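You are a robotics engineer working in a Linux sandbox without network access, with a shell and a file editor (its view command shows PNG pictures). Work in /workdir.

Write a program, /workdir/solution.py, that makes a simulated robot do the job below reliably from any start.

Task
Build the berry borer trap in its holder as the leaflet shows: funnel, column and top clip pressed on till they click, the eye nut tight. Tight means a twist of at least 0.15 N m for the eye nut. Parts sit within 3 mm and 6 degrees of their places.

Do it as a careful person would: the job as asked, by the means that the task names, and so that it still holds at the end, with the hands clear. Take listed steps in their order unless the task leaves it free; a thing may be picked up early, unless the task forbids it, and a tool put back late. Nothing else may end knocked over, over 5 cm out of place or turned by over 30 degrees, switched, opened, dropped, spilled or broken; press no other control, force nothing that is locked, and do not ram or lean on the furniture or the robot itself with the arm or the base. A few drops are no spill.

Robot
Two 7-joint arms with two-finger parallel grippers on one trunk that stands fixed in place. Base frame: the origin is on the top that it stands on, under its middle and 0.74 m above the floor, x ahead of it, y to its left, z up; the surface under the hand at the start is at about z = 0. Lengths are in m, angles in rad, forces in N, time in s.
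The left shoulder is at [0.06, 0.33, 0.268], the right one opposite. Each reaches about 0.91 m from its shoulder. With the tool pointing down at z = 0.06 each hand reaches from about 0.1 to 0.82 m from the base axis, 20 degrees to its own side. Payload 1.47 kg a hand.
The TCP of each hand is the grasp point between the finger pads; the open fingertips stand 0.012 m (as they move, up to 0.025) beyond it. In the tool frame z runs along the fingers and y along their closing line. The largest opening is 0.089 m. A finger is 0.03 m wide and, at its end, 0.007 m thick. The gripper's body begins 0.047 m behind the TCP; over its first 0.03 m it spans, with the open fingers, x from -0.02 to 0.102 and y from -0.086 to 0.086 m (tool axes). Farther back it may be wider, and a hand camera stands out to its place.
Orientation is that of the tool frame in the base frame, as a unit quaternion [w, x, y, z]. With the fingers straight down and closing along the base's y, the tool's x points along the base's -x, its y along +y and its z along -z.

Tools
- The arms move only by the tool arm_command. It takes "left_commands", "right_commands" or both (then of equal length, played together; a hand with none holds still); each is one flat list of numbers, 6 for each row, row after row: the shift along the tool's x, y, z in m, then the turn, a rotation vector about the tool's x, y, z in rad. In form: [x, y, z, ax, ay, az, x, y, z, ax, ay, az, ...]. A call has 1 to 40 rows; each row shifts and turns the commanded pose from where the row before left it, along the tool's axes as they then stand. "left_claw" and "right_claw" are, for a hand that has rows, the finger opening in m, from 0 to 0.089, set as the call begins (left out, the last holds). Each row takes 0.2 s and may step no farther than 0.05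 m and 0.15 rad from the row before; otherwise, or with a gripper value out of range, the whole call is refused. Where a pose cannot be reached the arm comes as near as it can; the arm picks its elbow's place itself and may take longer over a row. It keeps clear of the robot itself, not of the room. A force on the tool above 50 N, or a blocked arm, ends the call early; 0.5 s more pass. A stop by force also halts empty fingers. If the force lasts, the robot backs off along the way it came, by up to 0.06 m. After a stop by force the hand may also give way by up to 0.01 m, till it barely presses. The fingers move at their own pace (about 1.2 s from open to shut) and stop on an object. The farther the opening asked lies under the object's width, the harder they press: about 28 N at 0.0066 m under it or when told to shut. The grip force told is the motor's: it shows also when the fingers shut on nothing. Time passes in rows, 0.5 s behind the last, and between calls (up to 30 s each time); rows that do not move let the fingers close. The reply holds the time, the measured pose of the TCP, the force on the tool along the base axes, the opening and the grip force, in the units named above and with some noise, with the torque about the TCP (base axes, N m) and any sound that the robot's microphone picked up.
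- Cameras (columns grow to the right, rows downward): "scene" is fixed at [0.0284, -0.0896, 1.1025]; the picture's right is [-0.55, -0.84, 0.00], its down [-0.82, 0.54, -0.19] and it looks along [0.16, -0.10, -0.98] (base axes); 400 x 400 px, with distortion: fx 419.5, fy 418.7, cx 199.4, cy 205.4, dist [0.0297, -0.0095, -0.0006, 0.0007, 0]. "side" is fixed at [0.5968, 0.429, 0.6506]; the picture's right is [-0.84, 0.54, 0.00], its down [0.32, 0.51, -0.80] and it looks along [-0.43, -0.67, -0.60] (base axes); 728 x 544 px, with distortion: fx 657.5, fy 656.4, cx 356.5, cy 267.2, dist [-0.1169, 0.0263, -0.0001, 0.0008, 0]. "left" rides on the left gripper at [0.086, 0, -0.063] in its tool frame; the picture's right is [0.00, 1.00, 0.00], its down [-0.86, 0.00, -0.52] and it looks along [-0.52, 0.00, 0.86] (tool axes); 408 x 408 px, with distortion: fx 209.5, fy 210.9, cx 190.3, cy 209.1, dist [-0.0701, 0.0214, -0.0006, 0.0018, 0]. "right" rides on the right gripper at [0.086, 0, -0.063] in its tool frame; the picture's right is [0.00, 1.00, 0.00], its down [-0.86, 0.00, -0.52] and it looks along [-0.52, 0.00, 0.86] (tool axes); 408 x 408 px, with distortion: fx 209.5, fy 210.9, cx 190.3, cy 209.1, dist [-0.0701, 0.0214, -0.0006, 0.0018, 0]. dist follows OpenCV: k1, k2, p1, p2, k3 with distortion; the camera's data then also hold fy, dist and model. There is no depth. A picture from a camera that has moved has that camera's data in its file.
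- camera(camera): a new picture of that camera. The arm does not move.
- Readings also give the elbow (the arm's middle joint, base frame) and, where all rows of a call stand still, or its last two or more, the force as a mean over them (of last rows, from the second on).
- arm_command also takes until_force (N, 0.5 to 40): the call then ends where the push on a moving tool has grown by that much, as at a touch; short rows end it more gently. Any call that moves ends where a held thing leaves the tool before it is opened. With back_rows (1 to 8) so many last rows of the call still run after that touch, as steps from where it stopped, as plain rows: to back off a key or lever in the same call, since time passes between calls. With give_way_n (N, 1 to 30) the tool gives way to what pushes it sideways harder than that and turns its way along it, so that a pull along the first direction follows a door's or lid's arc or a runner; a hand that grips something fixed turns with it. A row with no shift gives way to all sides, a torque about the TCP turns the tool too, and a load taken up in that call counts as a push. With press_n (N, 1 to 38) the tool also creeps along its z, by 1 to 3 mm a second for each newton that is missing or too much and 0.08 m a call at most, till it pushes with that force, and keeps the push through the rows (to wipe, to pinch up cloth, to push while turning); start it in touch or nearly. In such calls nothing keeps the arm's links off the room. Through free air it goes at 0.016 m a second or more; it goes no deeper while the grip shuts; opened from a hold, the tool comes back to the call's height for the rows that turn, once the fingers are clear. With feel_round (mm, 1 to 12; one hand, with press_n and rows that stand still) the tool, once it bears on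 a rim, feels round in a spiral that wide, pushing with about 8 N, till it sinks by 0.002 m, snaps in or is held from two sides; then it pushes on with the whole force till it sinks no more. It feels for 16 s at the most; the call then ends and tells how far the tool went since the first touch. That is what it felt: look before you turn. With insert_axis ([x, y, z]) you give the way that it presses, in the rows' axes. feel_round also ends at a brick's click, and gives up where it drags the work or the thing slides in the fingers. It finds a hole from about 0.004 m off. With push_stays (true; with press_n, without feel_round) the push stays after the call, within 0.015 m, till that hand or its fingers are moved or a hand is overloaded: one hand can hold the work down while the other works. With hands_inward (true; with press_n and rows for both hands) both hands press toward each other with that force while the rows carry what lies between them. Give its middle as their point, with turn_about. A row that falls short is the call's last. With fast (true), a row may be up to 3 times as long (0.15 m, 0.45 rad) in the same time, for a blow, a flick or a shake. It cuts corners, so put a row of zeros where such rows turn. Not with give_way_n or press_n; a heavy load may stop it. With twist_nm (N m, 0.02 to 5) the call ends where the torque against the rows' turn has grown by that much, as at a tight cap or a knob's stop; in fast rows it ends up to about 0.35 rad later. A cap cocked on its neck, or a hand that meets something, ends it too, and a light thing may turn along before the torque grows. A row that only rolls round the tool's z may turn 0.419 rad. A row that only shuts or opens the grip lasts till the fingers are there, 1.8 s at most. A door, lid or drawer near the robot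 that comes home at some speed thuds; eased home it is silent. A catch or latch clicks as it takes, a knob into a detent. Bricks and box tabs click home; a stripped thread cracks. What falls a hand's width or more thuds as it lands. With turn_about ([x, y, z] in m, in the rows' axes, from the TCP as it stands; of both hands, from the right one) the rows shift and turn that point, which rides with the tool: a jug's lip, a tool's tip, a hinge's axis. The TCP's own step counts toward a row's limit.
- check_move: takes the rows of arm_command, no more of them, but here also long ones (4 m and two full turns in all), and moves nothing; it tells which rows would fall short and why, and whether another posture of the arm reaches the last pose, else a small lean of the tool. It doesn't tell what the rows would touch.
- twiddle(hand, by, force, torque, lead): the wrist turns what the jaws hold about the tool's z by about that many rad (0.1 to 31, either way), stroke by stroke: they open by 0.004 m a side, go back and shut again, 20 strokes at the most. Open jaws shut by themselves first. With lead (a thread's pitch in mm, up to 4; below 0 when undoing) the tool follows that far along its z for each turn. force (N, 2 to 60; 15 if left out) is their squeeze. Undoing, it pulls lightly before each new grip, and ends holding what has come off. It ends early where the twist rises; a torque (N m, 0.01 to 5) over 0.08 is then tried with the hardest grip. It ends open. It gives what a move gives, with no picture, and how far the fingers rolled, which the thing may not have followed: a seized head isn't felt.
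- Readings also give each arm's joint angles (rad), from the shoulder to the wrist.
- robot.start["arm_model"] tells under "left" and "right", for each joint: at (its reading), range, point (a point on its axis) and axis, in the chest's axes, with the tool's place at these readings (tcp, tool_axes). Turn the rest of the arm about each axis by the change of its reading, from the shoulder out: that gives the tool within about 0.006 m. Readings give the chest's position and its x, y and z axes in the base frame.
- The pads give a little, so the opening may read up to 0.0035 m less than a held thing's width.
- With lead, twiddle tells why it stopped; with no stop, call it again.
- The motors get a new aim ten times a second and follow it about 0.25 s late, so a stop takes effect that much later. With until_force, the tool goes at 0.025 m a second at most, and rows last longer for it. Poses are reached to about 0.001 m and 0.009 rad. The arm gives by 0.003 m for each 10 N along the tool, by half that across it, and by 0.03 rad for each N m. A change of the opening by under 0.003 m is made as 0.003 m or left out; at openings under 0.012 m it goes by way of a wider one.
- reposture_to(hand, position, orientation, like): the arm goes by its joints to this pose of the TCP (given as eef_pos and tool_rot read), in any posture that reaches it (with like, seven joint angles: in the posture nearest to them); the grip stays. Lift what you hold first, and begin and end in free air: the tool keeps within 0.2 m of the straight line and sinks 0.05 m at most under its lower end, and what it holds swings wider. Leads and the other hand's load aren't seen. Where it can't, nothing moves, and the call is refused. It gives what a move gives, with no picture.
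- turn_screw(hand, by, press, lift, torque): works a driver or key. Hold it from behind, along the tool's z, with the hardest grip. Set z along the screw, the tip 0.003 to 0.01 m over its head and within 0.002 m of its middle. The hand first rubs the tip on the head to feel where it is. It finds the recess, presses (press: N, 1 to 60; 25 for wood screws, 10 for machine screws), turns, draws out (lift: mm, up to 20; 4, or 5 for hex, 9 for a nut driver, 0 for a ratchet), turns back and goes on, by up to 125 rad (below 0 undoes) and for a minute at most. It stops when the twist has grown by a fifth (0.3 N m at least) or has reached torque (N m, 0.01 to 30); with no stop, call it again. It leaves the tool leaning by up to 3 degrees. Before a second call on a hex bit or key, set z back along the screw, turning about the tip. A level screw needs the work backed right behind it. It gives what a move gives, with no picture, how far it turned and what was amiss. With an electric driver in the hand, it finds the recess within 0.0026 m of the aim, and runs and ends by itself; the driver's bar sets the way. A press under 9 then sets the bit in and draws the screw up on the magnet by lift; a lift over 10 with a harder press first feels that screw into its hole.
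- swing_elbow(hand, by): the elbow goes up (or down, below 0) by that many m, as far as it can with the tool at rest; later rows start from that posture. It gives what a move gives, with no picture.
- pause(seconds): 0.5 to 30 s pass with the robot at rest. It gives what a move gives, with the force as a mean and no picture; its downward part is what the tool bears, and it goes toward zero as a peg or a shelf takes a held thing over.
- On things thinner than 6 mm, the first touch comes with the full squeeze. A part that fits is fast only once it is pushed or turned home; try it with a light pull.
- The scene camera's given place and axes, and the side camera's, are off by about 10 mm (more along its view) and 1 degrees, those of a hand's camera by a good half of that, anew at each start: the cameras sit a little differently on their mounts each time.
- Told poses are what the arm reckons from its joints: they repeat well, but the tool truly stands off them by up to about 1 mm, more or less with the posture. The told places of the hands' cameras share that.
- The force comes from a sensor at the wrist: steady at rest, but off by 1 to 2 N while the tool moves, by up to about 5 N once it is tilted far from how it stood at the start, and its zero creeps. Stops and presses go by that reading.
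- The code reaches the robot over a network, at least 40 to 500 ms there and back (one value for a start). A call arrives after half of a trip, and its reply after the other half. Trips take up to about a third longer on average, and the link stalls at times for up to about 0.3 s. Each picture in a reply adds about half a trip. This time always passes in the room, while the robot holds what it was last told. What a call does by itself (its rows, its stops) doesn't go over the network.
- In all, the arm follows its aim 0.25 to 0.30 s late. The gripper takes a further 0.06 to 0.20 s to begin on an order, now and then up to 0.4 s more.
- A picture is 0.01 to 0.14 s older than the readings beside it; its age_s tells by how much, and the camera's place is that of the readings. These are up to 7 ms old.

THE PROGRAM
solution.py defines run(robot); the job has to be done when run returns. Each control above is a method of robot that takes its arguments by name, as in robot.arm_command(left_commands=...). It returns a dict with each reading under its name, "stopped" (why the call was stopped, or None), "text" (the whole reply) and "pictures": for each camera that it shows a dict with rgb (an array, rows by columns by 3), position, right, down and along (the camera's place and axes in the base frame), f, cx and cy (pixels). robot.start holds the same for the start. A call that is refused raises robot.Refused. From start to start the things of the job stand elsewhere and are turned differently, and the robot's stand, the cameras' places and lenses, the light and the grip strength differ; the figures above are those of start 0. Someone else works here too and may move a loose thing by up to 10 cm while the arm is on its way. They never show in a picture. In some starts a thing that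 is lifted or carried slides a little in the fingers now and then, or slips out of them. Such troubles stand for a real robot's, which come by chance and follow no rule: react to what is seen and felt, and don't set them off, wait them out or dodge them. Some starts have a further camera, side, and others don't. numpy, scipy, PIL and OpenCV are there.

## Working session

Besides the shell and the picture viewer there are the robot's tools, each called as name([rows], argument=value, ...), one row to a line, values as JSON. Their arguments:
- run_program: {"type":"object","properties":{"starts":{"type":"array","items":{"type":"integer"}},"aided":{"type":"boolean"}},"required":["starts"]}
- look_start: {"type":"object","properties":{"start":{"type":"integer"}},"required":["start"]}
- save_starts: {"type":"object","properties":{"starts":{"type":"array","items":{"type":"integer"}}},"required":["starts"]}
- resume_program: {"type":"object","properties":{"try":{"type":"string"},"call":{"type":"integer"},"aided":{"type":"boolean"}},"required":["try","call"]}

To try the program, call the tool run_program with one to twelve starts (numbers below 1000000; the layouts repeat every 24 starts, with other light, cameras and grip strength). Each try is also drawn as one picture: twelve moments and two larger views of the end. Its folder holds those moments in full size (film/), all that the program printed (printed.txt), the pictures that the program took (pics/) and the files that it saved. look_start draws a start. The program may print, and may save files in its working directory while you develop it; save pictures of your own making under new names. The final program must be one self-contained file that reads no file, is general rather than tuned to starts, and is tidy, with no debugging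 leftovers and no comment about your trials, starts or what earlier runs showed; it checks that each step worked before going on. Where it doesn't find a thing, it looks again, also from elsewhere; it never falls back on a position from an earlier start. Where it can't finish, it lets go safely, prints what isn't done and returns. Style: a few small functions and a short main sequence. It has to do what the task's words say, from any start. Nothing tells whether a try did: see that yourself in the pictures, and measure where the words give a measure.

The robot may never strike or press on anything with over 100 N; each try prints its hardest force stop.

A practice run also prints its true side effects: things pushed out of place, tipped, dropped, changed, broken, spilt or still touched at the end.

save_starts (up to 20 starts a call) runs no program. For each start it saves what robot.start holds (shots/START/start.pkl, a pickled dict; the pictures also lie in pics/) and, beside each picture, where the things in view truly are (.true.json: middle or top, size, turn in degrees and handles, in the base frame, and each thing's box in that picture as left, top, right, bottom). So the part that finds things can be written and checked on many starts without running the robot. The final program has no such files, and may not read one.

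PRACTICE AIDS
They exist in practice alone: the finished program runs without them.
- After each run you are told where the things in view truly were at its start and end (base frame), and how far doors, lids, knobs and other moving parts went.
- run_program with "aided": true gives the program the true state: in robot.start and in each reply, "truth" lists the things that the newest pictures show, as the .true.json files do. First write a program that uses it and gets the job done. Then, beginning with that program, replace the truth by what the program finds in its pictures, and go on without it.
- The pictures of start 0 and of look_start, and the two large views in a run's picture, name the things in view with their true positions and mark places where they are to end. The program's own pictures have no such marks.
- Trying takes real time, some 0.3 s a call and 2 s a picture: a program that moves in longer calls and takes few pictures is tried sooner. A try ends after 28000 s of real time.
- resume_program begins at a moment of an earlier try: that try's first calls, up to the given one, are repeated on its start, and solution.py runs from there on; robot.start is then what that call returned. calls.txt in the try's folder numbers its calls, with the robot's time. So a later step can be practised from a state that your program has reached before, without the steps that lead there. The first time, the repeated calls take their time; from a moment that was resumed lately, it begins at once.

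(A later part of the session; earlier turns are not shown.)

```bash
cd /workdir && wc -l src/*.py && cat build.sh && cat src/a_poses.py src/e_arms.py
```

```text
   91 src/a_poses.py
  123 src/b_shapes.py
  178 src/c_things.py
  339 src/d_sight.py
  332 src/e_arms.py
  182 src/f_cell.py
  479 src/g_job.py
 1724 total
#!/bin/bash
# usage: build.sh [final | "python lines" [extra files]]
cd /workdir; cat src/[a-y]_*.py > solution.py
if [ "$1" != final ]; then cat dev/harness.py >> solution.py; for f in "${@:2}"; do cat $f >> solution.py; done; echo "$1" >> solution.py; fi
python3 -c "import solution" && wc -l solution.py; rm -rf __pycache__
"""Build the berry borer trap in its holder.

Every thing is a small solid model whose edges are fitted to the pictures of the hand cameras.
One hand sets a part while the other watches from the side, so the part is aligned to its seat
as both are seen; a part that lies the wrong way round is passed from hand to hand.
"""
import copy
import itertools
from dataclasses import dataclass
from functools import cached_property
from operator import itemgetter

import cv2
import numpy as np
from scipy import ndimage
from scipy.sparse.csgraph import dijkstra
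from scipy.spatial.distance import cdist
from scipy.spatial.transform import Rotation

PI = np.pi
MM = 0.001
DEG = PI / 180
X, Y, Z = np.eye(3)
FIRST = itemgetter(0)


class Trouble(Exception):
    """A step did not go as planned."""


# ---------------------------------------------------------------- poses (4 x 4 matrices, or stacks of them)

def unit(v):
    return v / np.linalg.norm(v, axis=-1, keepdims=True)


def pose(position=(0, 0, 0), turn=(0, 0, 0)):
    """The pose at a position, turned by a rotation vector or a rotation matrix."""
    T = np.eye(4)
    T[:3, :3] = turn if np.ndim(turn) == 2 else cv2.Rodrigues(np.array(turn, float))[0]
    T[:3, 3] = position
    return T


def shift(x=0.0, y=0.0, z=0.0):
    return pose((x, y, z))


def spin(axis, angle):
    return pose(turn=axis * angle)


def spins(count):
    return np.array([spin(Z, 2 * PI * k / count) for k in range(count)])


inv = np.linalg.inv


def apply(T, points):
    return points @ T[:3, :3].T + T[:3, 3]


def turn_of(T):
    return Rotation.from_matrix(T[..., :3, :3]).as_rotvec()


def lean_of(T, upright=Z):
    """The angle between a pose's z axis and a direction."""
    return np.arccos(np.clip(T[..., :3, 2] @ upright, -1, 1))


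def gap(A, B):
    """Distance and angle between two poses."""
    distance, chord = np.linalg.norm((A - B)[..., :3, 3], axis=-1), np.linalg.norm((A - B)[..., :3, :3], axis=(-2, -1))
    return distance, 2 * np.arcsin(np.minimum(chord / 8 ** 0.5, 1))


def is_near(A, B):
    """Whether a hand may go from one pose to another without a new plan."""
    distance, angle = gap(A, B)
    return distance < 0.02 and angle < 0.2


def between(A, B, share):
    """The pose that share of the straight way from A to B."""
    return pose(A[:3, 3] + share * (B[:3, 3] - A[:3, 3]), (A @ pose(turn=share * turn_of(inv(A) @ B)))[:3, :3])


DOWN = spin(X, PI)


# ---------------------------------------------------------------- arms

CAMERA = pose((0.086, 0, -0.063), unit(np.array([[0, 1, 0], [-0.856, 0, -0.517], [-0.517, 0, 0.856]])).T)


class Chain:
    """Kinematics of one arm, for many postures at once."""

    def __init__(self, start, hand):
        model = start["arm_model"][hand]
        chest = pose(start["chest position"], np.array(start["chest axes"]).T)
        self.at, (self.low, self.high) = np.array(model["at"]), np.array(model["range"]).T
        self.points = apply(chest, np.array(model["point"]))
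        self.axes = unit(np.array(model["axis"]) @ chest[:3, :3].T)
        self.tool = chest @ pose(model["tcp"], Rotation.from_matrix(np.array(model["tool_axes"]).T).as_matrix())
        x, y, _ = self.points[0]
        self.base = np.array([(x, y, z, 0.066) for z in (0, 0.05, 0.1, 0.15, 0.2)] + [(x - 0.075, y, 0.03, 0.035)])

    def forward(self, q):
        """Tool poses, joint points and joint axes of the postures q."""
        R, t = np.tile(np.eye(3), (len(q), 1, 1)), np.zeros((len(q), 3))
        points, axes = np.empty((2, len(q), 7, 3))
        for i, angle in enumerate((q - self.at).T):
            points[:, i], axes[:, i] = R @ self.points[i] + t, R @ self.axes[i]
            R = R @ Rotation.from_rotvec(angle[:, None] * self.axes[i]).as_matrix()
            t = points[:, i] - R @ self.points[i]
        T = np.tile(np.eye(4), (len(q), 1, 1))
        T[:, :3, :3], T[:, :3, 3] = R, t
        return T @ self.tool, points, axes

    def spare(self, q):
        """How far each posture is from the nearest joint limit."""
        return np.minimum(q - self.low, self.high - q).min(-1)

    def solve(self, goals, q, rounds=10, swivel=None):
        """Postures near q that reach the goals, and whether they do; swivel draws the third joint to a value."""
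        for i in range(rounds):
            T, points, axes = self.forward(q)
            error = np.c_[goals[:, :3, 3] - T[:, :3, 3], 0.3 * turn_of(goals @ T.transpose(0, 2, 1))][..., None]
            J = np.concatenate([np.cross(axes, T[:, None, :3, 3] - points), 0.3 * axes], 2).transpose(0, 2, 1)
            wish = np.zeros((len(q), 7, 1))
            if swivel is not None and i < rounds - 6:
                wish[:, 2, 0] = swivel - q[:, 2]
            Jt = J.transpose(0, 2, 1)
            step = (wish + Jt @ np.linalg.solve(J @ Jt + 2e-4 * np.eye(6), error - J @ wish))[..., 0]
            q = q + step * np.minimum(1, 0.5 / (np.abs(step).max(1, keepdims=True) + 1e-9))
            if swivel is not None:
                q[:, 4::2] = (q[:, 4::2] + PI) % (2 * PI) - PI
        return q, (np.linalg.norm(error[..., 0], axis=1) < MM) & (self.spare(q) > 0.07)

    def postures(self, goals):
        """Postures that reach the goals, with several elbow swivels and wrist flips, and their goals' indices."""
        index, swivel, flip = np.array(list(itertools.product(range(len(goals)), (0, -0.6, 0.6), (0, 1)))).T
        index, sense = index.astype(int), np.sign(self.axes[0, 2])
        wrist = goals[index, :3, 3] - 0.25 * goals[index, :3, 2] - self.points[0]
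        q = np.tile([0, -0.2, 0, 1.8, 0, 1.4, 0], (len(index), 1))
        q[:, 0] = (np.arctan2(wrist[:, 1], wrist[:, 0]) - 0.9 * swivel) * sense
        q[:, 2], q[:, 4], q[:, 5] = swivel * sense, flip * PI, 1.4 - 2.4 * flip
        roll = self.forward(q)[0][:, :3, :3].transpose(0, 2, 1) @ goals[index, :3, :3]
        q[:, 6] = np.arctan2(roll[:, 1, 0] - roll[:, 0, 1], roll[:, 0, 0] + roll[:, 1, 1]) * sense
        q, good = self.solve(goals[index], q, 22, swivel * sense)
        return index[good], q[good]

    def links(self, q):
        """The tool poses, and balls that cover the shoulder and upper arm, the forearm, and the wrist."""
        T, p, a = self.forward(q)
        upper = [(p[:, 1] + s * a[:, 1], 0.068) for s in (-0.035, 0.035)]
        upper += [(p[:, 1] + s * (p[:, 3] - p[:, 1]), 0.085) for s in (0.35, 0.7)]
        fore = [(p[:, 3] + s * (p[:, 5] - p[:, 3]), r) for s, r in ((0, 0.1), (0.25, 0.1), (0.5, 0.085), (0.75, 0.08))]
        wrist = [(p[:, 5], 0.075)] + [(p[:, 6] - s * T[:, :3, 2], 0.055) for s in (0.1, 0.04)]
        return T, *(np.stack([np.c_[c, np.full(len(q), r)] for c, r in part], 1) for part in (upper, fore, wrist))


class Arm:
    """One arm with its gripper and its camera."""

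    def __init__(self, cell, hand):
        self.cell, self.hand, self.chain = cell, hand, Chain(cell.state, hand)
        self.aim = self.tool  # the commanded pose, from which rows count
        self.mount = Slack((4 * MM, 4 * MM, 10 * MM), 0.7)  # how the camera truly sits
        self.load = self.hold = None  # the held thing, and its pose in the tool frame
        self.failures = []  # tool poses that it did not get to

    def reading(self, name):
        return np.array(self.cell.state[f"{self.hand}_{name}"])

    @property
    def other(self):
        return next(arm for arm in self.cell.arms if arm is not self)

    @property
    def tool(self):
        return pose(self.reading("eef_pos"), Rotation.from_quat(np.roll(self.reading("tool_rot"), -1)).as_matrix())

    @property
    def posture(self):
        return self.reading("joint angles")

    def tool_balls(self):
        balls = hand_balls(self.reading("width"))
        return np.vstack([balls, carried(self.hold, self.load.kind.shape.balls)]) if self.load else balls

    def body(self, q=None, tool_balls=None):
        """Balls that cover the arm, its hand and its load: as it stands, or in given postures."""
        T, *links = self.chain.links(self.posture[None] if q is None else q)
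        balls = np.concatenate([*links, carried(T, self.tool_balls() if tool_balls is None else tool_balls)], 1)
        return balls[0] if q is None else balls

    def others_balls(self, beside):
        """The part of the other arm that cannot make way, and further balls."""
        return np.vstack([self.other.chain.base, [*self.other.chain.points[1], 0.11]] + ([] if beside is None else [beside]))

    def room(self, q, tool_balls, things, beside=None):
        """For each posture, the least distance to some things, to the robot itself and to further balls."""
        T, upper, fore, wrist = self.chain.links(q)
        hand = np.concatenate([wrist, carried(T, tool_balls)], 1)
        moving = np.concatenate([upper[:, 2:], fore, hand], 1)
        return np.min([room_among(moving, things), room_between(moving, self.others_balls(beside)),
                       room_between(hand, self.chain.base), room_between(hand, upper),
                       room_between(hand[:, 3:], fore[:, :3]) + 0.03], 0)

    def reach(self, ways, tool_balls, things, costs=0.0, beside=None, count=60):
        """For the cheapest of some ways, the best posture to begin each, and the cost: infinite where there is none.

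        A way is a row of tool poses, short straight moves apart.
        """
        balls = np.broadcast_to(tool_balls, (len(ways), *tool_balls.shape[-2:]))
        best, totals, costs = np.zeros((len(ways), 7)), np.full(len(ways), np.inf), np.broadcast_to(costs, len(ways))
        tried = np.argsort(costs, kind="stable")[:np.isfinite(costs).sum()]
        for k in (1, 0)[-ways.shape[1]:]:
            hands = carried(ways[tried[:25 * count], k], balls[tried[:25 * count]])
            tried = tried[:25 * count][(room_among(hands, things, MM) > 0)
                                       & (room_between(hands, self.others_balls(beside)) > 0)]
        tried = tried[:count]
        if len(tried):
            index, q = self.chain.postures(ways[tried, 0])
            index, further, room, spare = tried[index], q, np.inf, np.inf
            for poses in np.moveaxis(ways[index], 1, 0) if len(q) else ():
                before, (further, good) = further, self.chain.solve(poses, further, 8)
                good &= np.abs(further - before).max(1) < 1
                room = np.minimum(room, np.where(good, self.room(further, balls[index], things, beside), -1))
                spare = np.minimum(spare, self.chain.spare(further))
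            cost = (0.4 * np.abs(q[:, 2]) + 0.1 * np.abs(q[:, 4]) + 0.03 * np.abs(q - self.posture).sum(1)
                    + 3 * np.maximum(0.3 - spare, 0) + np.where(room > 0, 0.004 / (room + 0.003), np.inf))
            order = np.argsort(-cost)
            best[index[order]], totals[index[order]] = q[order], cost[order]
        return best, totals + costs + self.doubts(ways)

    def doubts(self, ways):
        """A cost for each way that is like one that has failed."""
        gaps = [gap(ways, failed) for failed in self.failures]
        return sum(2 * ((distance < 0.02) & (angle < 0.3)).any(1) for distance, angle in gaps)

    def steer(self, goal, control, **arguments):
        """Call a control that takes the tool toward a pose; tells why the move was stopped, if it was."""
        stopped = self.cell.call(control, **arguments)["stopped"]
        self.aim = between(goal, self.tool, 0.3 if gap(goal, self.tool)[0] < 1.2 * MM and not stopped else 1)
        if self.load:
            self.load.pose = self.tool @ self.hold
        for arm in self.cell.arms:
            if arm.load and arm.reading("width") < MM:
                self.cell.lose(arm.load)
        return stopped

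    def glide(self, goal, step=0.025, turn=0.1, **options):
        """Move straight toward a pose, in rows of a given size; tells why the move was stopped, if it was."""
        distance, angle = gap(self.aim, goal)
        count = max(1, int(np.ceil(max(distance / step, angle / turn))))
        way = [between(self.aim, goal, i / count) for i in range(min(count, 40) + 1)]
        rows = [inv(a) @ b for a, b in zip(way, way[1:])]
        commands = {f"{self.hand}_commands": [round(float(v), 7) for row in rows for v in (*row[:3, 3], *turn_of(row))]}
        stopped = self.steer(way[-1], "arm_command", **commands, **options)
        if count > 40 and not stopped and gap(way[-1], self.tool)[0] < 5 * MM:
            return self.glide(goal, step, turn, **options)
        return stopped

    def move(self, goal):
        """Move straight to a pose through free air."""
        for _ in range(2):
            stopped = self.glide(goal)
            if stopped and "left the tool" not in stopped:  # which is also said of a thing that was only pressed on
                break
            if gap(goal, self.tool)[0] < 4 * MM:
                return
        self.failures.append(goal)
        raise Trouble(f"the {self.hand} hand did not get there ({stopped or 'out of reach'})")

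    def touch(self, goal, force, step=1.5 * MM):
        """Move slowly toward a pose, till something pushes back; tells whether it did."""
        return bool(self.glide(goal, step, until_force=force))

    def roll(self, goal, step, **options):
        """Roll about the tool's z, in steps of an angle, to a pose; tells whether the twist stopped it."""
        change = inv(self.aim) @ goal
        angle = np.sign(step) * ((np.sign(step) * turn_of(change)[2] + 1) % (2 * PI) - 1)
        count = max(1, int(np.ceil(angle / step)))
        rows = [(*spin(Z, -angle * k / count)[:3, :3] @ change[:3, 3] / count, 0, 0, angle / count) for k in range(count)]
        return "torque" in (self.steer(goal, "arm_command", **{f"{self.hand}_commands": np.ravel(rows).tolist()}, **options) or "")

    def open(self, width):
        if abs(width - self.reading("width")) > 1.5 * MM:
            self.glide(self.aim, **{f"{self.hand}_claw": float(np.clip(width, 0, WIDEST))})

    def back_off(self, part):
        """If the hand is close to something, or to where a part was, draw it straight up or back along the fingers."""
        poses = np.array([self.tool, shift(z=0.06) @ self.tool, self.tool @ shift(z=-0.05)])
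        things = self.cell.obstacles(part) + ([] if self.cell.carrier(part) else [part])
        room = room_among(carried(poses, self.tool_balls()), things, 0.02)
        if room.argmax():
            self.glide(poses[room.argmax()], 5 * MM, until_force=10)

    def leg_is_free(self, a, b, ends, room_at, berth):
        """Whether the joints may run straight from a to b; less room will do near the ends (x, y, z, room)."""
        q = np.linspace(a, b, int(np.abs(a - b).max() / 0.04) + 3)
        path = self.chain.forward(q)[0][:, :3, 3]
        astray = cdist(path, np.linspace(path[0], path[-1], 20)).min(1).max()
        if astray > 0.17 or path[:, 2].min() < min(path[0, 2], path[-1, 2]) - 0.04:
            return False
        need = np.minimum((0.15 * cdist(path, ends[:, :3]) + ends[:, 3] - 2 * MM).min(1), berth)
        return (room_at(q) > need).all()

    def waypoints(self, ends, count):
        """Postures to travel by: the ends drawn back, up, inward and aside, and others scattered about and between them."""
        random, tools = self.cell.random, self.chain.forward(ends)[0]
        inward = np.array([0.35, self.chain.points[0, 1] / 2, 0])
        moved = [pose(rise * Z + pull * (inward - T[:3, 3] * [1, 1, 0])) @ T @ shift(z=-back) for T in tools
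                 for back, rise, pull in ((0, 0.05, 0), (0, 0.14, 0), (0.07, 0, 0), (0.12, 0.1, 0), (0, 0.2, 0.4))]
        some = np.maximum(random.integers(-len(ends), len(ends), count // 4), 0)
        moved += [pose(random.normal(0.04 * Z, 0.05)) @ T for T in tools[some]]
        q, good = self.chain.solve(np.array(moved), np.vstack([np.repeat(ends, 5, 0), ends[some]]))
        a, b = random.choice(q[:5], count), random.choice(q[5:5 * len(ends)], count)
        share, spread = random.uniform((-0.3, 0.1), (1.3, 0.55), (count, 2)).T[..., None]
        scattered = a + np.clip(share, 0, 1) * (b - a) + spread * random.normal(size=(count, 7))
        return np.vstack([q[good], scattered[self.chain.spare(scattered) > 0.07]])

    def run_joints(self, q):
        T = self.chain.forward(q[None])[0][0]
        quaternion = np.roll(Rotation.from_matrix(T[:3, :3]).as_quat(), 1)
        return self.steer(T, "reposture_to", hand=self.hand, position=T[:3, 3].tolist(),
                          orientation=quaternion.tolist(), like=q.tolist())

    def go_by_joints(self, q):
        """Go to a posture, and back if something is in the way; tells whether the robot agreed to go."""
        start, stopped = self.posture, None
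        try:
            stopped = self.run_joints(q)
            if not stopped:
                return True
            self.failures.append(self.tool)
            self.run_joints(start)
        except self.cell.robot.Refused:
            if not stopped:
                return False
        raise Trouble(f"the {self.hand} arm was stopped on its way ({stopped})")

    def travel(self, goals, costs, count, berth):
        """Take a short free way over so many waypoints to one of some postures, the cheap first; tells which, or None."""
        balls, things, beside = self.tool_balls(), self.cell.obstacles(self.load), self.other.body()

        def room_at(q):
            return self.room(q, balls, things, beside)

        nodes = np.vstack([self.posture, goals])
        ends = np.c_[self.chain.forward(nodes)[0][:, :3, 3], room_at(nodes)]
        costs = np.where(ends[1:, 3] > 0, 4 * costs, np.inf)
        ends, waypoints = ends[np.r_[True, ends[1:, 3] > 0]], self.waypoints(nodes, count)
        nodes = np.vstack([nodes, waypoints[room_at(waypoints) > 0.01]])
        lengths, here, free, refused = cdist(*[nodes * [1.5, 1.5, 1, 1, 0.6, 0.6, 0.3]] * 2) + 0.5, 0, set(), set()
        for _ in range(3 * count):
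            distances, before = dijkstra(lengths, indices=here, return_predecessors=True)
            totals = distances[1:len(goals) + 1] + costs
            way = [totals.argmin() + 1]
            if way == [here] or np.isinf(totals.min()):
                break
            while way[0] != here:
                way.insert(0, before[way[0]])
            leg = next((leg for leg in zip(way, way[1:]) if leg not in free), None)
            if leg and self.leg_is_free(*nodes[list(leg)], ends, room_at, berth):
                free.add(leg)
                continue
            if not leg and self.go_by_joints(nodes[way[1]]):
                here = way[1]
                continue
            if not leg:
                leg = here, way[1]
                if way[1] in refused:
                    lengths[:, way[1]] = np.inf
                    self.failures.append(self.chain.forward(nodes[way[1:2]])[0][0])
                refused.add(way[1])
            lengths[leg] = lengths[leg[::-1]] = np.inf
            lengths[:, list(leg)] += 0.15  # so that a hard goal is given up for an easier one
        return here - 1 if 0 < here <= len(goals) else None

    def make_room(self, q, way, margin):
        """Have the other arm retire if it is within a margin of a way that begins in a posture."""
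        wanted = self.body(self.chain.solve(way, np.tile(q, (len(way), 1)))[0]).reshape(-1, 4)
        if room_between(wanted, self.other.body()) < margin and not self.other.retire(wanted):
            self.retire()
            self.other.retire(wanted)

    def go_to_any(self, ways, costs=0.0, beside=None, tool_balls=None):
        """Go to the beginning of the most convenient of some ways; tells which, or None.

        The other arm makes room, unless the ways are to lead past given balls.
        """
        tool_balls, things = self.tool_balls() if tool_balls is None else tool_balls, self.cell.obstacles(self.load)
        for count, margin, berth in ((50, 0.012, 0.025), (400, 0.3, 0.01)):
            q, totals = self.reach(ways, tool_balls, things, costs, beside, count)
            if beside is None and np.isfinite(totals.min()):
                self.make_room(q[totals.argmin()], ways[totals.argmin()], margin)
                q, totals = self.reach(ways, tool_balls, things, np.where(np.isfinite(totals), costs, np.inf), self.other.body(), count)
            best = np.argsort(totals)[:np.isfinite(totals).sum()]
            best = best[~np.tril(cdist(q[best, :6], q[best, :6]) < 0.3, -1).any(1)][:12]
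            reached = self.travel(q[best], totals[best], count // 2 + 20, berth) if len(best) else None
            if reached is not None:
                return best[reached]
        return None

    def retire(self, wanted=np.zeros((0, 4))):
        """Go up and to the arm's own side, out of the other's way and of the room that it wants; tells whether it did."""
        choices = np.array(list(itertools.product(range(-15, 106, 20), (0.3, 0.2), (0.35, 0.5), range(4))))
        side, base = np.sign(self.chain.points[0, 1]), self.chain.points[0] * [1, 1, 0]
        goals = np.array([pose(base, side * swing * DEG * Z) @ shift(out, 0, high) @ DOWN @ spin(Z, roll * PI / 2)
                          for swing, out, high, roll in choices])
        costs = np.abs(choices[:, :3] - (55, 0.3, 0.35)) @ (0.01, 2, 2)
        return self.go_to_any(goals[:, None], costs, np.vstack([self.other.body(), wanted])) is not None

    def look(self):
        robot = [arm.chain.base for arm in self.cell.arms]
        robot += [arm.body(None, hand_balls(arm.reading("width"))[:-2 if arm is self else None]) for arm in self.cell.arms]
        return View(self.cell.call("camera", camera=self.hand)["pictures"][self.hand], self.mount, np.vstack(robot))
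```

```bash
cd /workdir && cat src/f_cell.py
```

```text
# ---------------------------------------------------------------- the work cell

class Cell:
    """The robot and what is known of its surroundings."""

    def __init__(self, robot):
        self.robot, self.state, self.sounds = robot, dict(robot.start), []
        self.random = np.random.default_rng(0)
        self.arms = [Arm(self, "left"), Arm(self, "right")]
        self.room = [Thing(kind, np.eye(4)) for kind in (BENCH, BEHIND, CLUTTER)]
        self.things = [Thing(MAST, np.eye(4))]  # all whose place is known
        self.trap = []  # the holder and the parts that are set
        self.slots = []  # the vanes' places in the rack

    def call(self, control, **arguments):
        reply = getattr(self.robot, control)(**arguments)
        self.state.update(reply)
        self.sounds += [line for line in reply["text"].splitlines() if line.startswith("heard")]
        return reply

    def heard(self, sound):
        return any(sound in line for line in self.sounds)

    def obstacles(self, but=None):
        return self.room + besides(but, self.things)

    def carrier(self, part):
        return next((arm for arm in self.arms if arm.load is part), None)

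    def lose(self, part, why="is not where it was"):
        """Give up what is known of a part's place, so that it is sought anew."""
        for arm in self.arms:
            if arm.load is part:
                arm.load = None
        self.things.remove(part)
        raise Trouble(f"the {part.name} {why}")

    def look_at(self, target, distance, elevation, shunned=(), arms=None, beside=None):
        """A new picture of a point, if one can be had: from about so far and high, across the shunned directions."""
        choices = np.array(list(itertools.product(np.arange(16) * PI / 8, elevation + np.array([0, -0.22, 0.22]),
                                                  distance * np.array([1, 1.25, 1.55]), np.arange(4) * PI / 2)))
        cameras = np.array([pose(target) @ spin(Z, azimuth) @ spin(X, PI / 2 + high) @ shift(z=-far) @ spin(Z, roll)
                            @ spin(X, -0.15) for azimuth, high, far, roll in choices])
        ways, sights = (cameras @ inv(CAMERA))[:, None], cameras[:, :3, 3] - target
        lines = np.dstack([target + np.linspace(0.4, 1, 10)[:, None] * sights[:, None], np.full((len(ways), 10), 0.015)])
        cosines = [unit(sights[:, :2]) @ unit(direction[:2] + 1e-9) for direction in shunned]
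        costs = (2 * np.abs(choices[:, 1] - elevation) + 2 * (choices[:, 2] / distance - 1)
                 + sum(2 * cosine ** 2 + 2 * (cosine > 0.85) for cosine in cosines)
                 + 4 * (room_among(lines, self.things) < 0)
                 + (0 if beside is None else 4 * (room_between(lines, beside) < 0)))
        plans = []
        for arm in arms or self.arms:
            own = costs + 0.5 * (1 - ways[:, 0, :3, 2] @ unit(target - arm.chain.points[1] - 0.3 * Z))
            plans.append((0 if arms else arm.reach(ways, arm.tool_balls(), self.obstacles(), own)[1].min(), arm, own))
        for _, arm, own in sorted(plans, key=FIRST):
            if arm.go_to_any(ways, own, beside) is not None:
                return [arm.look()]
        return []

    def look_round(self, target, distance, elevation):
        """New pictures of a point from three sides, less what is known in them."""
        views = []
        for _ in range(3):
            views += self.look_at(target, distance, elevation, [view.eye - target for view in views])
        return [view.without(self.things) for view in views]

    def seek(self, thing, places=()):
        """Look for a thing round where it was, then all over the bench; whatever may be it is looked at closely."""
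        kind, last, views = thing.kind, thing.middle * [1, 1, 0], []
        stations = [np.array([x, y, 0]) for x in (0.15, 0.5) for y in (-0.55, -0.18, 0.2)]
        alike = [other for other in self.things if other.kind.berth or other.kind.colour is kind.colour]
        hiding = [apply(other.pose @ turn, np.array([25, 25, 55]) * MM)
                  for other in alike if other.kind is FUNNEL for turn in spins(4)]
        for rounds, station in enumerate([last] + sorted(stations, key=lambda station: np.linalg.norm(station - last))):
            views += self.look_round(station, 0.32, 1.1)
            spots = [*likely_spots(kind, np.arange(0.01, 0.24, 0.02), views, alike)[:2],
                     *likely_spots(kind, [0.01], views, self.things)[:2 + rounds]]
            for where in (spots[:1], spots[1:], hiding):
                rating, found = best_sighting(kind, places, where, views, self.things)
                if rating > 0.1:
                    views += self.look_round(found.middle, 0.15 + kind.shape.radius, 0.9)
                    rating, found = best_sighting(kind, places, [found.middle], views, self.things)
                    if rating > max(0.26 - 0.02 * rounds, PLAUSIBLE):
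                        thing.pose = found.pose
                        self.things.append(thing)
                        return thing
        raise Trouble(f"the {thing.name} is nowhere to be seen")

    def find(self, kind, views):
        """Find a thing that stands in its usual way in some pictures, else seek it."""
        best = 0.0, Thing(kind, shift(0.35, -0.15))
        for result in usual_sightings(kind, views, self.things):
            best = max(best, result, key=FIRST)
            if best[0] > SURE:
                self.things.append(best[1])
                return best[1]
        return self.seek(best[1], [best[1].pose])

    def panorama(self):
        for arm in self.arms:
            arm.glide(shift(z=0.4 - arm.tool[2, 3]) @ arm.aim)
        views = []
        for roll, arm in itertools.product(spins(4), self.arms):
            station = shift(0.32, 0.62 * arm.chain.points[0, 1], 0.4) @ spin(Z, 0.3) @ roll @ DOWN
            arm.go_to_any(station[None, None], beside=arm.other.body())
            views.append(arm.look())
        return views

    def adjust(self, views, things, reaches):
        """Fit things on the bench and the cameras' mounts together."""
        slacks = [Slack(*ON_BENCH, pose(thing.middle), [thing]) for thing in things]
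        fit(views, things, slacks + list(dict.fromkeys(view.mount for view in views)), self.things, reaches)

    def calibrate(self, arm, holder, views):
        """Find how a camera sits: add close pictures of the holder to the views, and fit them from many guesses."""
        for _ in range(2):
            views += self.look_at(holder.middle, 0.2, 1.0, [views[-1].eye - holder.middle], [arm])
        own, best = [view for view in views if view.mount is arm.mount], (0, np.zeros(6), holder.pose)
        for holder.pose in [holder.pose] * 16:
            arm.mount.found = best[1] + 0.7 * self.random.normal(size=6)
            self.adjust(own, [holder], (14, 14, 10, 10, 7, 7, 4, 4, 2.5, 1.5))
            best = max(best, (agreement(holder, own, self.things)[0], arm.mount.found, holder.pose), key=FIRST)
        _, arm.mount.found, holder.pose = best
        for view in own:
            view.drift.found = np.zeros(6)

    def find_vanes(self, views):
        """Find the four vanes, as one row that may at first be seen a slot off, and their rack."""
        row = self.find(ROW, views)
        self.things.remove(row)
        row = max([sighting(ROW, row.pose @ shift(y=k * SLOT_PITCH), views, self.things) for k in range(-2, 3)], key=FIRST)[1]
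        self.slots = [row.pose @ slot for slot in SLOTS]
        vanes = [Thing(VANE, slot) for slot in self.slots]
        racks = [Thing(RACK, row.pose @ shift(y=side * SLOT_PITCH / 2)) for side in (-1, 1)]
        self.things += vanes + [max(racks, key=lambda rack: agreement(rack, views, self.things + vanes)[0])]
        return vanes

    def survey(self, kinds):
        """Find the holder, the leaflet and the wall behind it, calibrate the cameras, and find the parts."""
        views = self.panorama()
        leaflet = self.find(LEAFLET, views)
        back = leaflet.pose[:3, 1]
        depth = max([leaflet.middle @ back + 0.13] + [arm.chain.points[0] @ back + 0.17 for arm in self.arms])
        self.room[-1:] = Thing(WALL, pose(depth * back, leaflet.pose[:3, :3])), Thing(CLUTTER, shift(-0.3, 0, -0.19))
        holder = self.find(HOLDER, views)
        self.trap = [holder]
        for arm in self.arms:
            self.calibrate(arm, holder, views)
        search(leaflet, views, self.things, pose(leaflet.middle), 0.015, 0, ON_BENCH)
        vanes = self.find_vanes(views)
        parts = [self.find(kind, views) for kind in kinds]
        self.adjust(views, [holder] + parts, (2.5, 2.5, 1.5, 1.5))
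        self.room.pop()
        return parts + vanes

    def see_again(self, part, views):
        """Fit a loose part to close pictures; tells whether it is there."""
        turn = PI if 0.2 < lean_of(part.pose) < PI - 0.2 else PI / max(part.kind.symmetry, 4)
        return search(part, views, self.things, pose(part.middle), 10 * MM, turn, ON_BENCH, 1.15) > PLAUSIBLE

    def trap_slacks(self):
        """The jar has play in the holder, and each part may sit a little off with all that it bears."""
        return [Slack(*((0.6 * MM, (0.5, 0.5, 1.5)) if thing.kind is JAR else (0.3 * MM, 0.2)), thing.pose,
                      self.trap[i:] if thing.kind in (JAR, FUNNEL, COLUMN, CLIP) else [thing])
                for i, thing in enumerate(self.trap) if i]

    def see_load(self, arm, views):
        """Measure where a held part is against the trap, wherever it has slid; tells whether it was seen."""
        part = arm.load
        frame = pose(part.middle, (arm.tool @ spin(X, PI / 2))[:3, :3])
        fit(views, self.trap, self.trap_slacks(), self.things)
        rating = search(part, views, self.things, frame, 22 * MM, 0.7, IN_HAND, 1.15)
        if part.kind.rolls:
            rating = search(part, views, self.things, part.pose, 0, PI / part.kind.symmetry, (MM, (1, 1, 15)), 1.03)
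        if rating < PLAUSIBLE:
            part.pose = arm.tool @ arm.hold
            return False
        fit(views, self.trap + [part], self.trap_slacks() + [Slack(*narrowed(IN_HAND), frame, [part])], self.things)
        arm.hold = inv(arm.tool) @ part.pose
        return True
```

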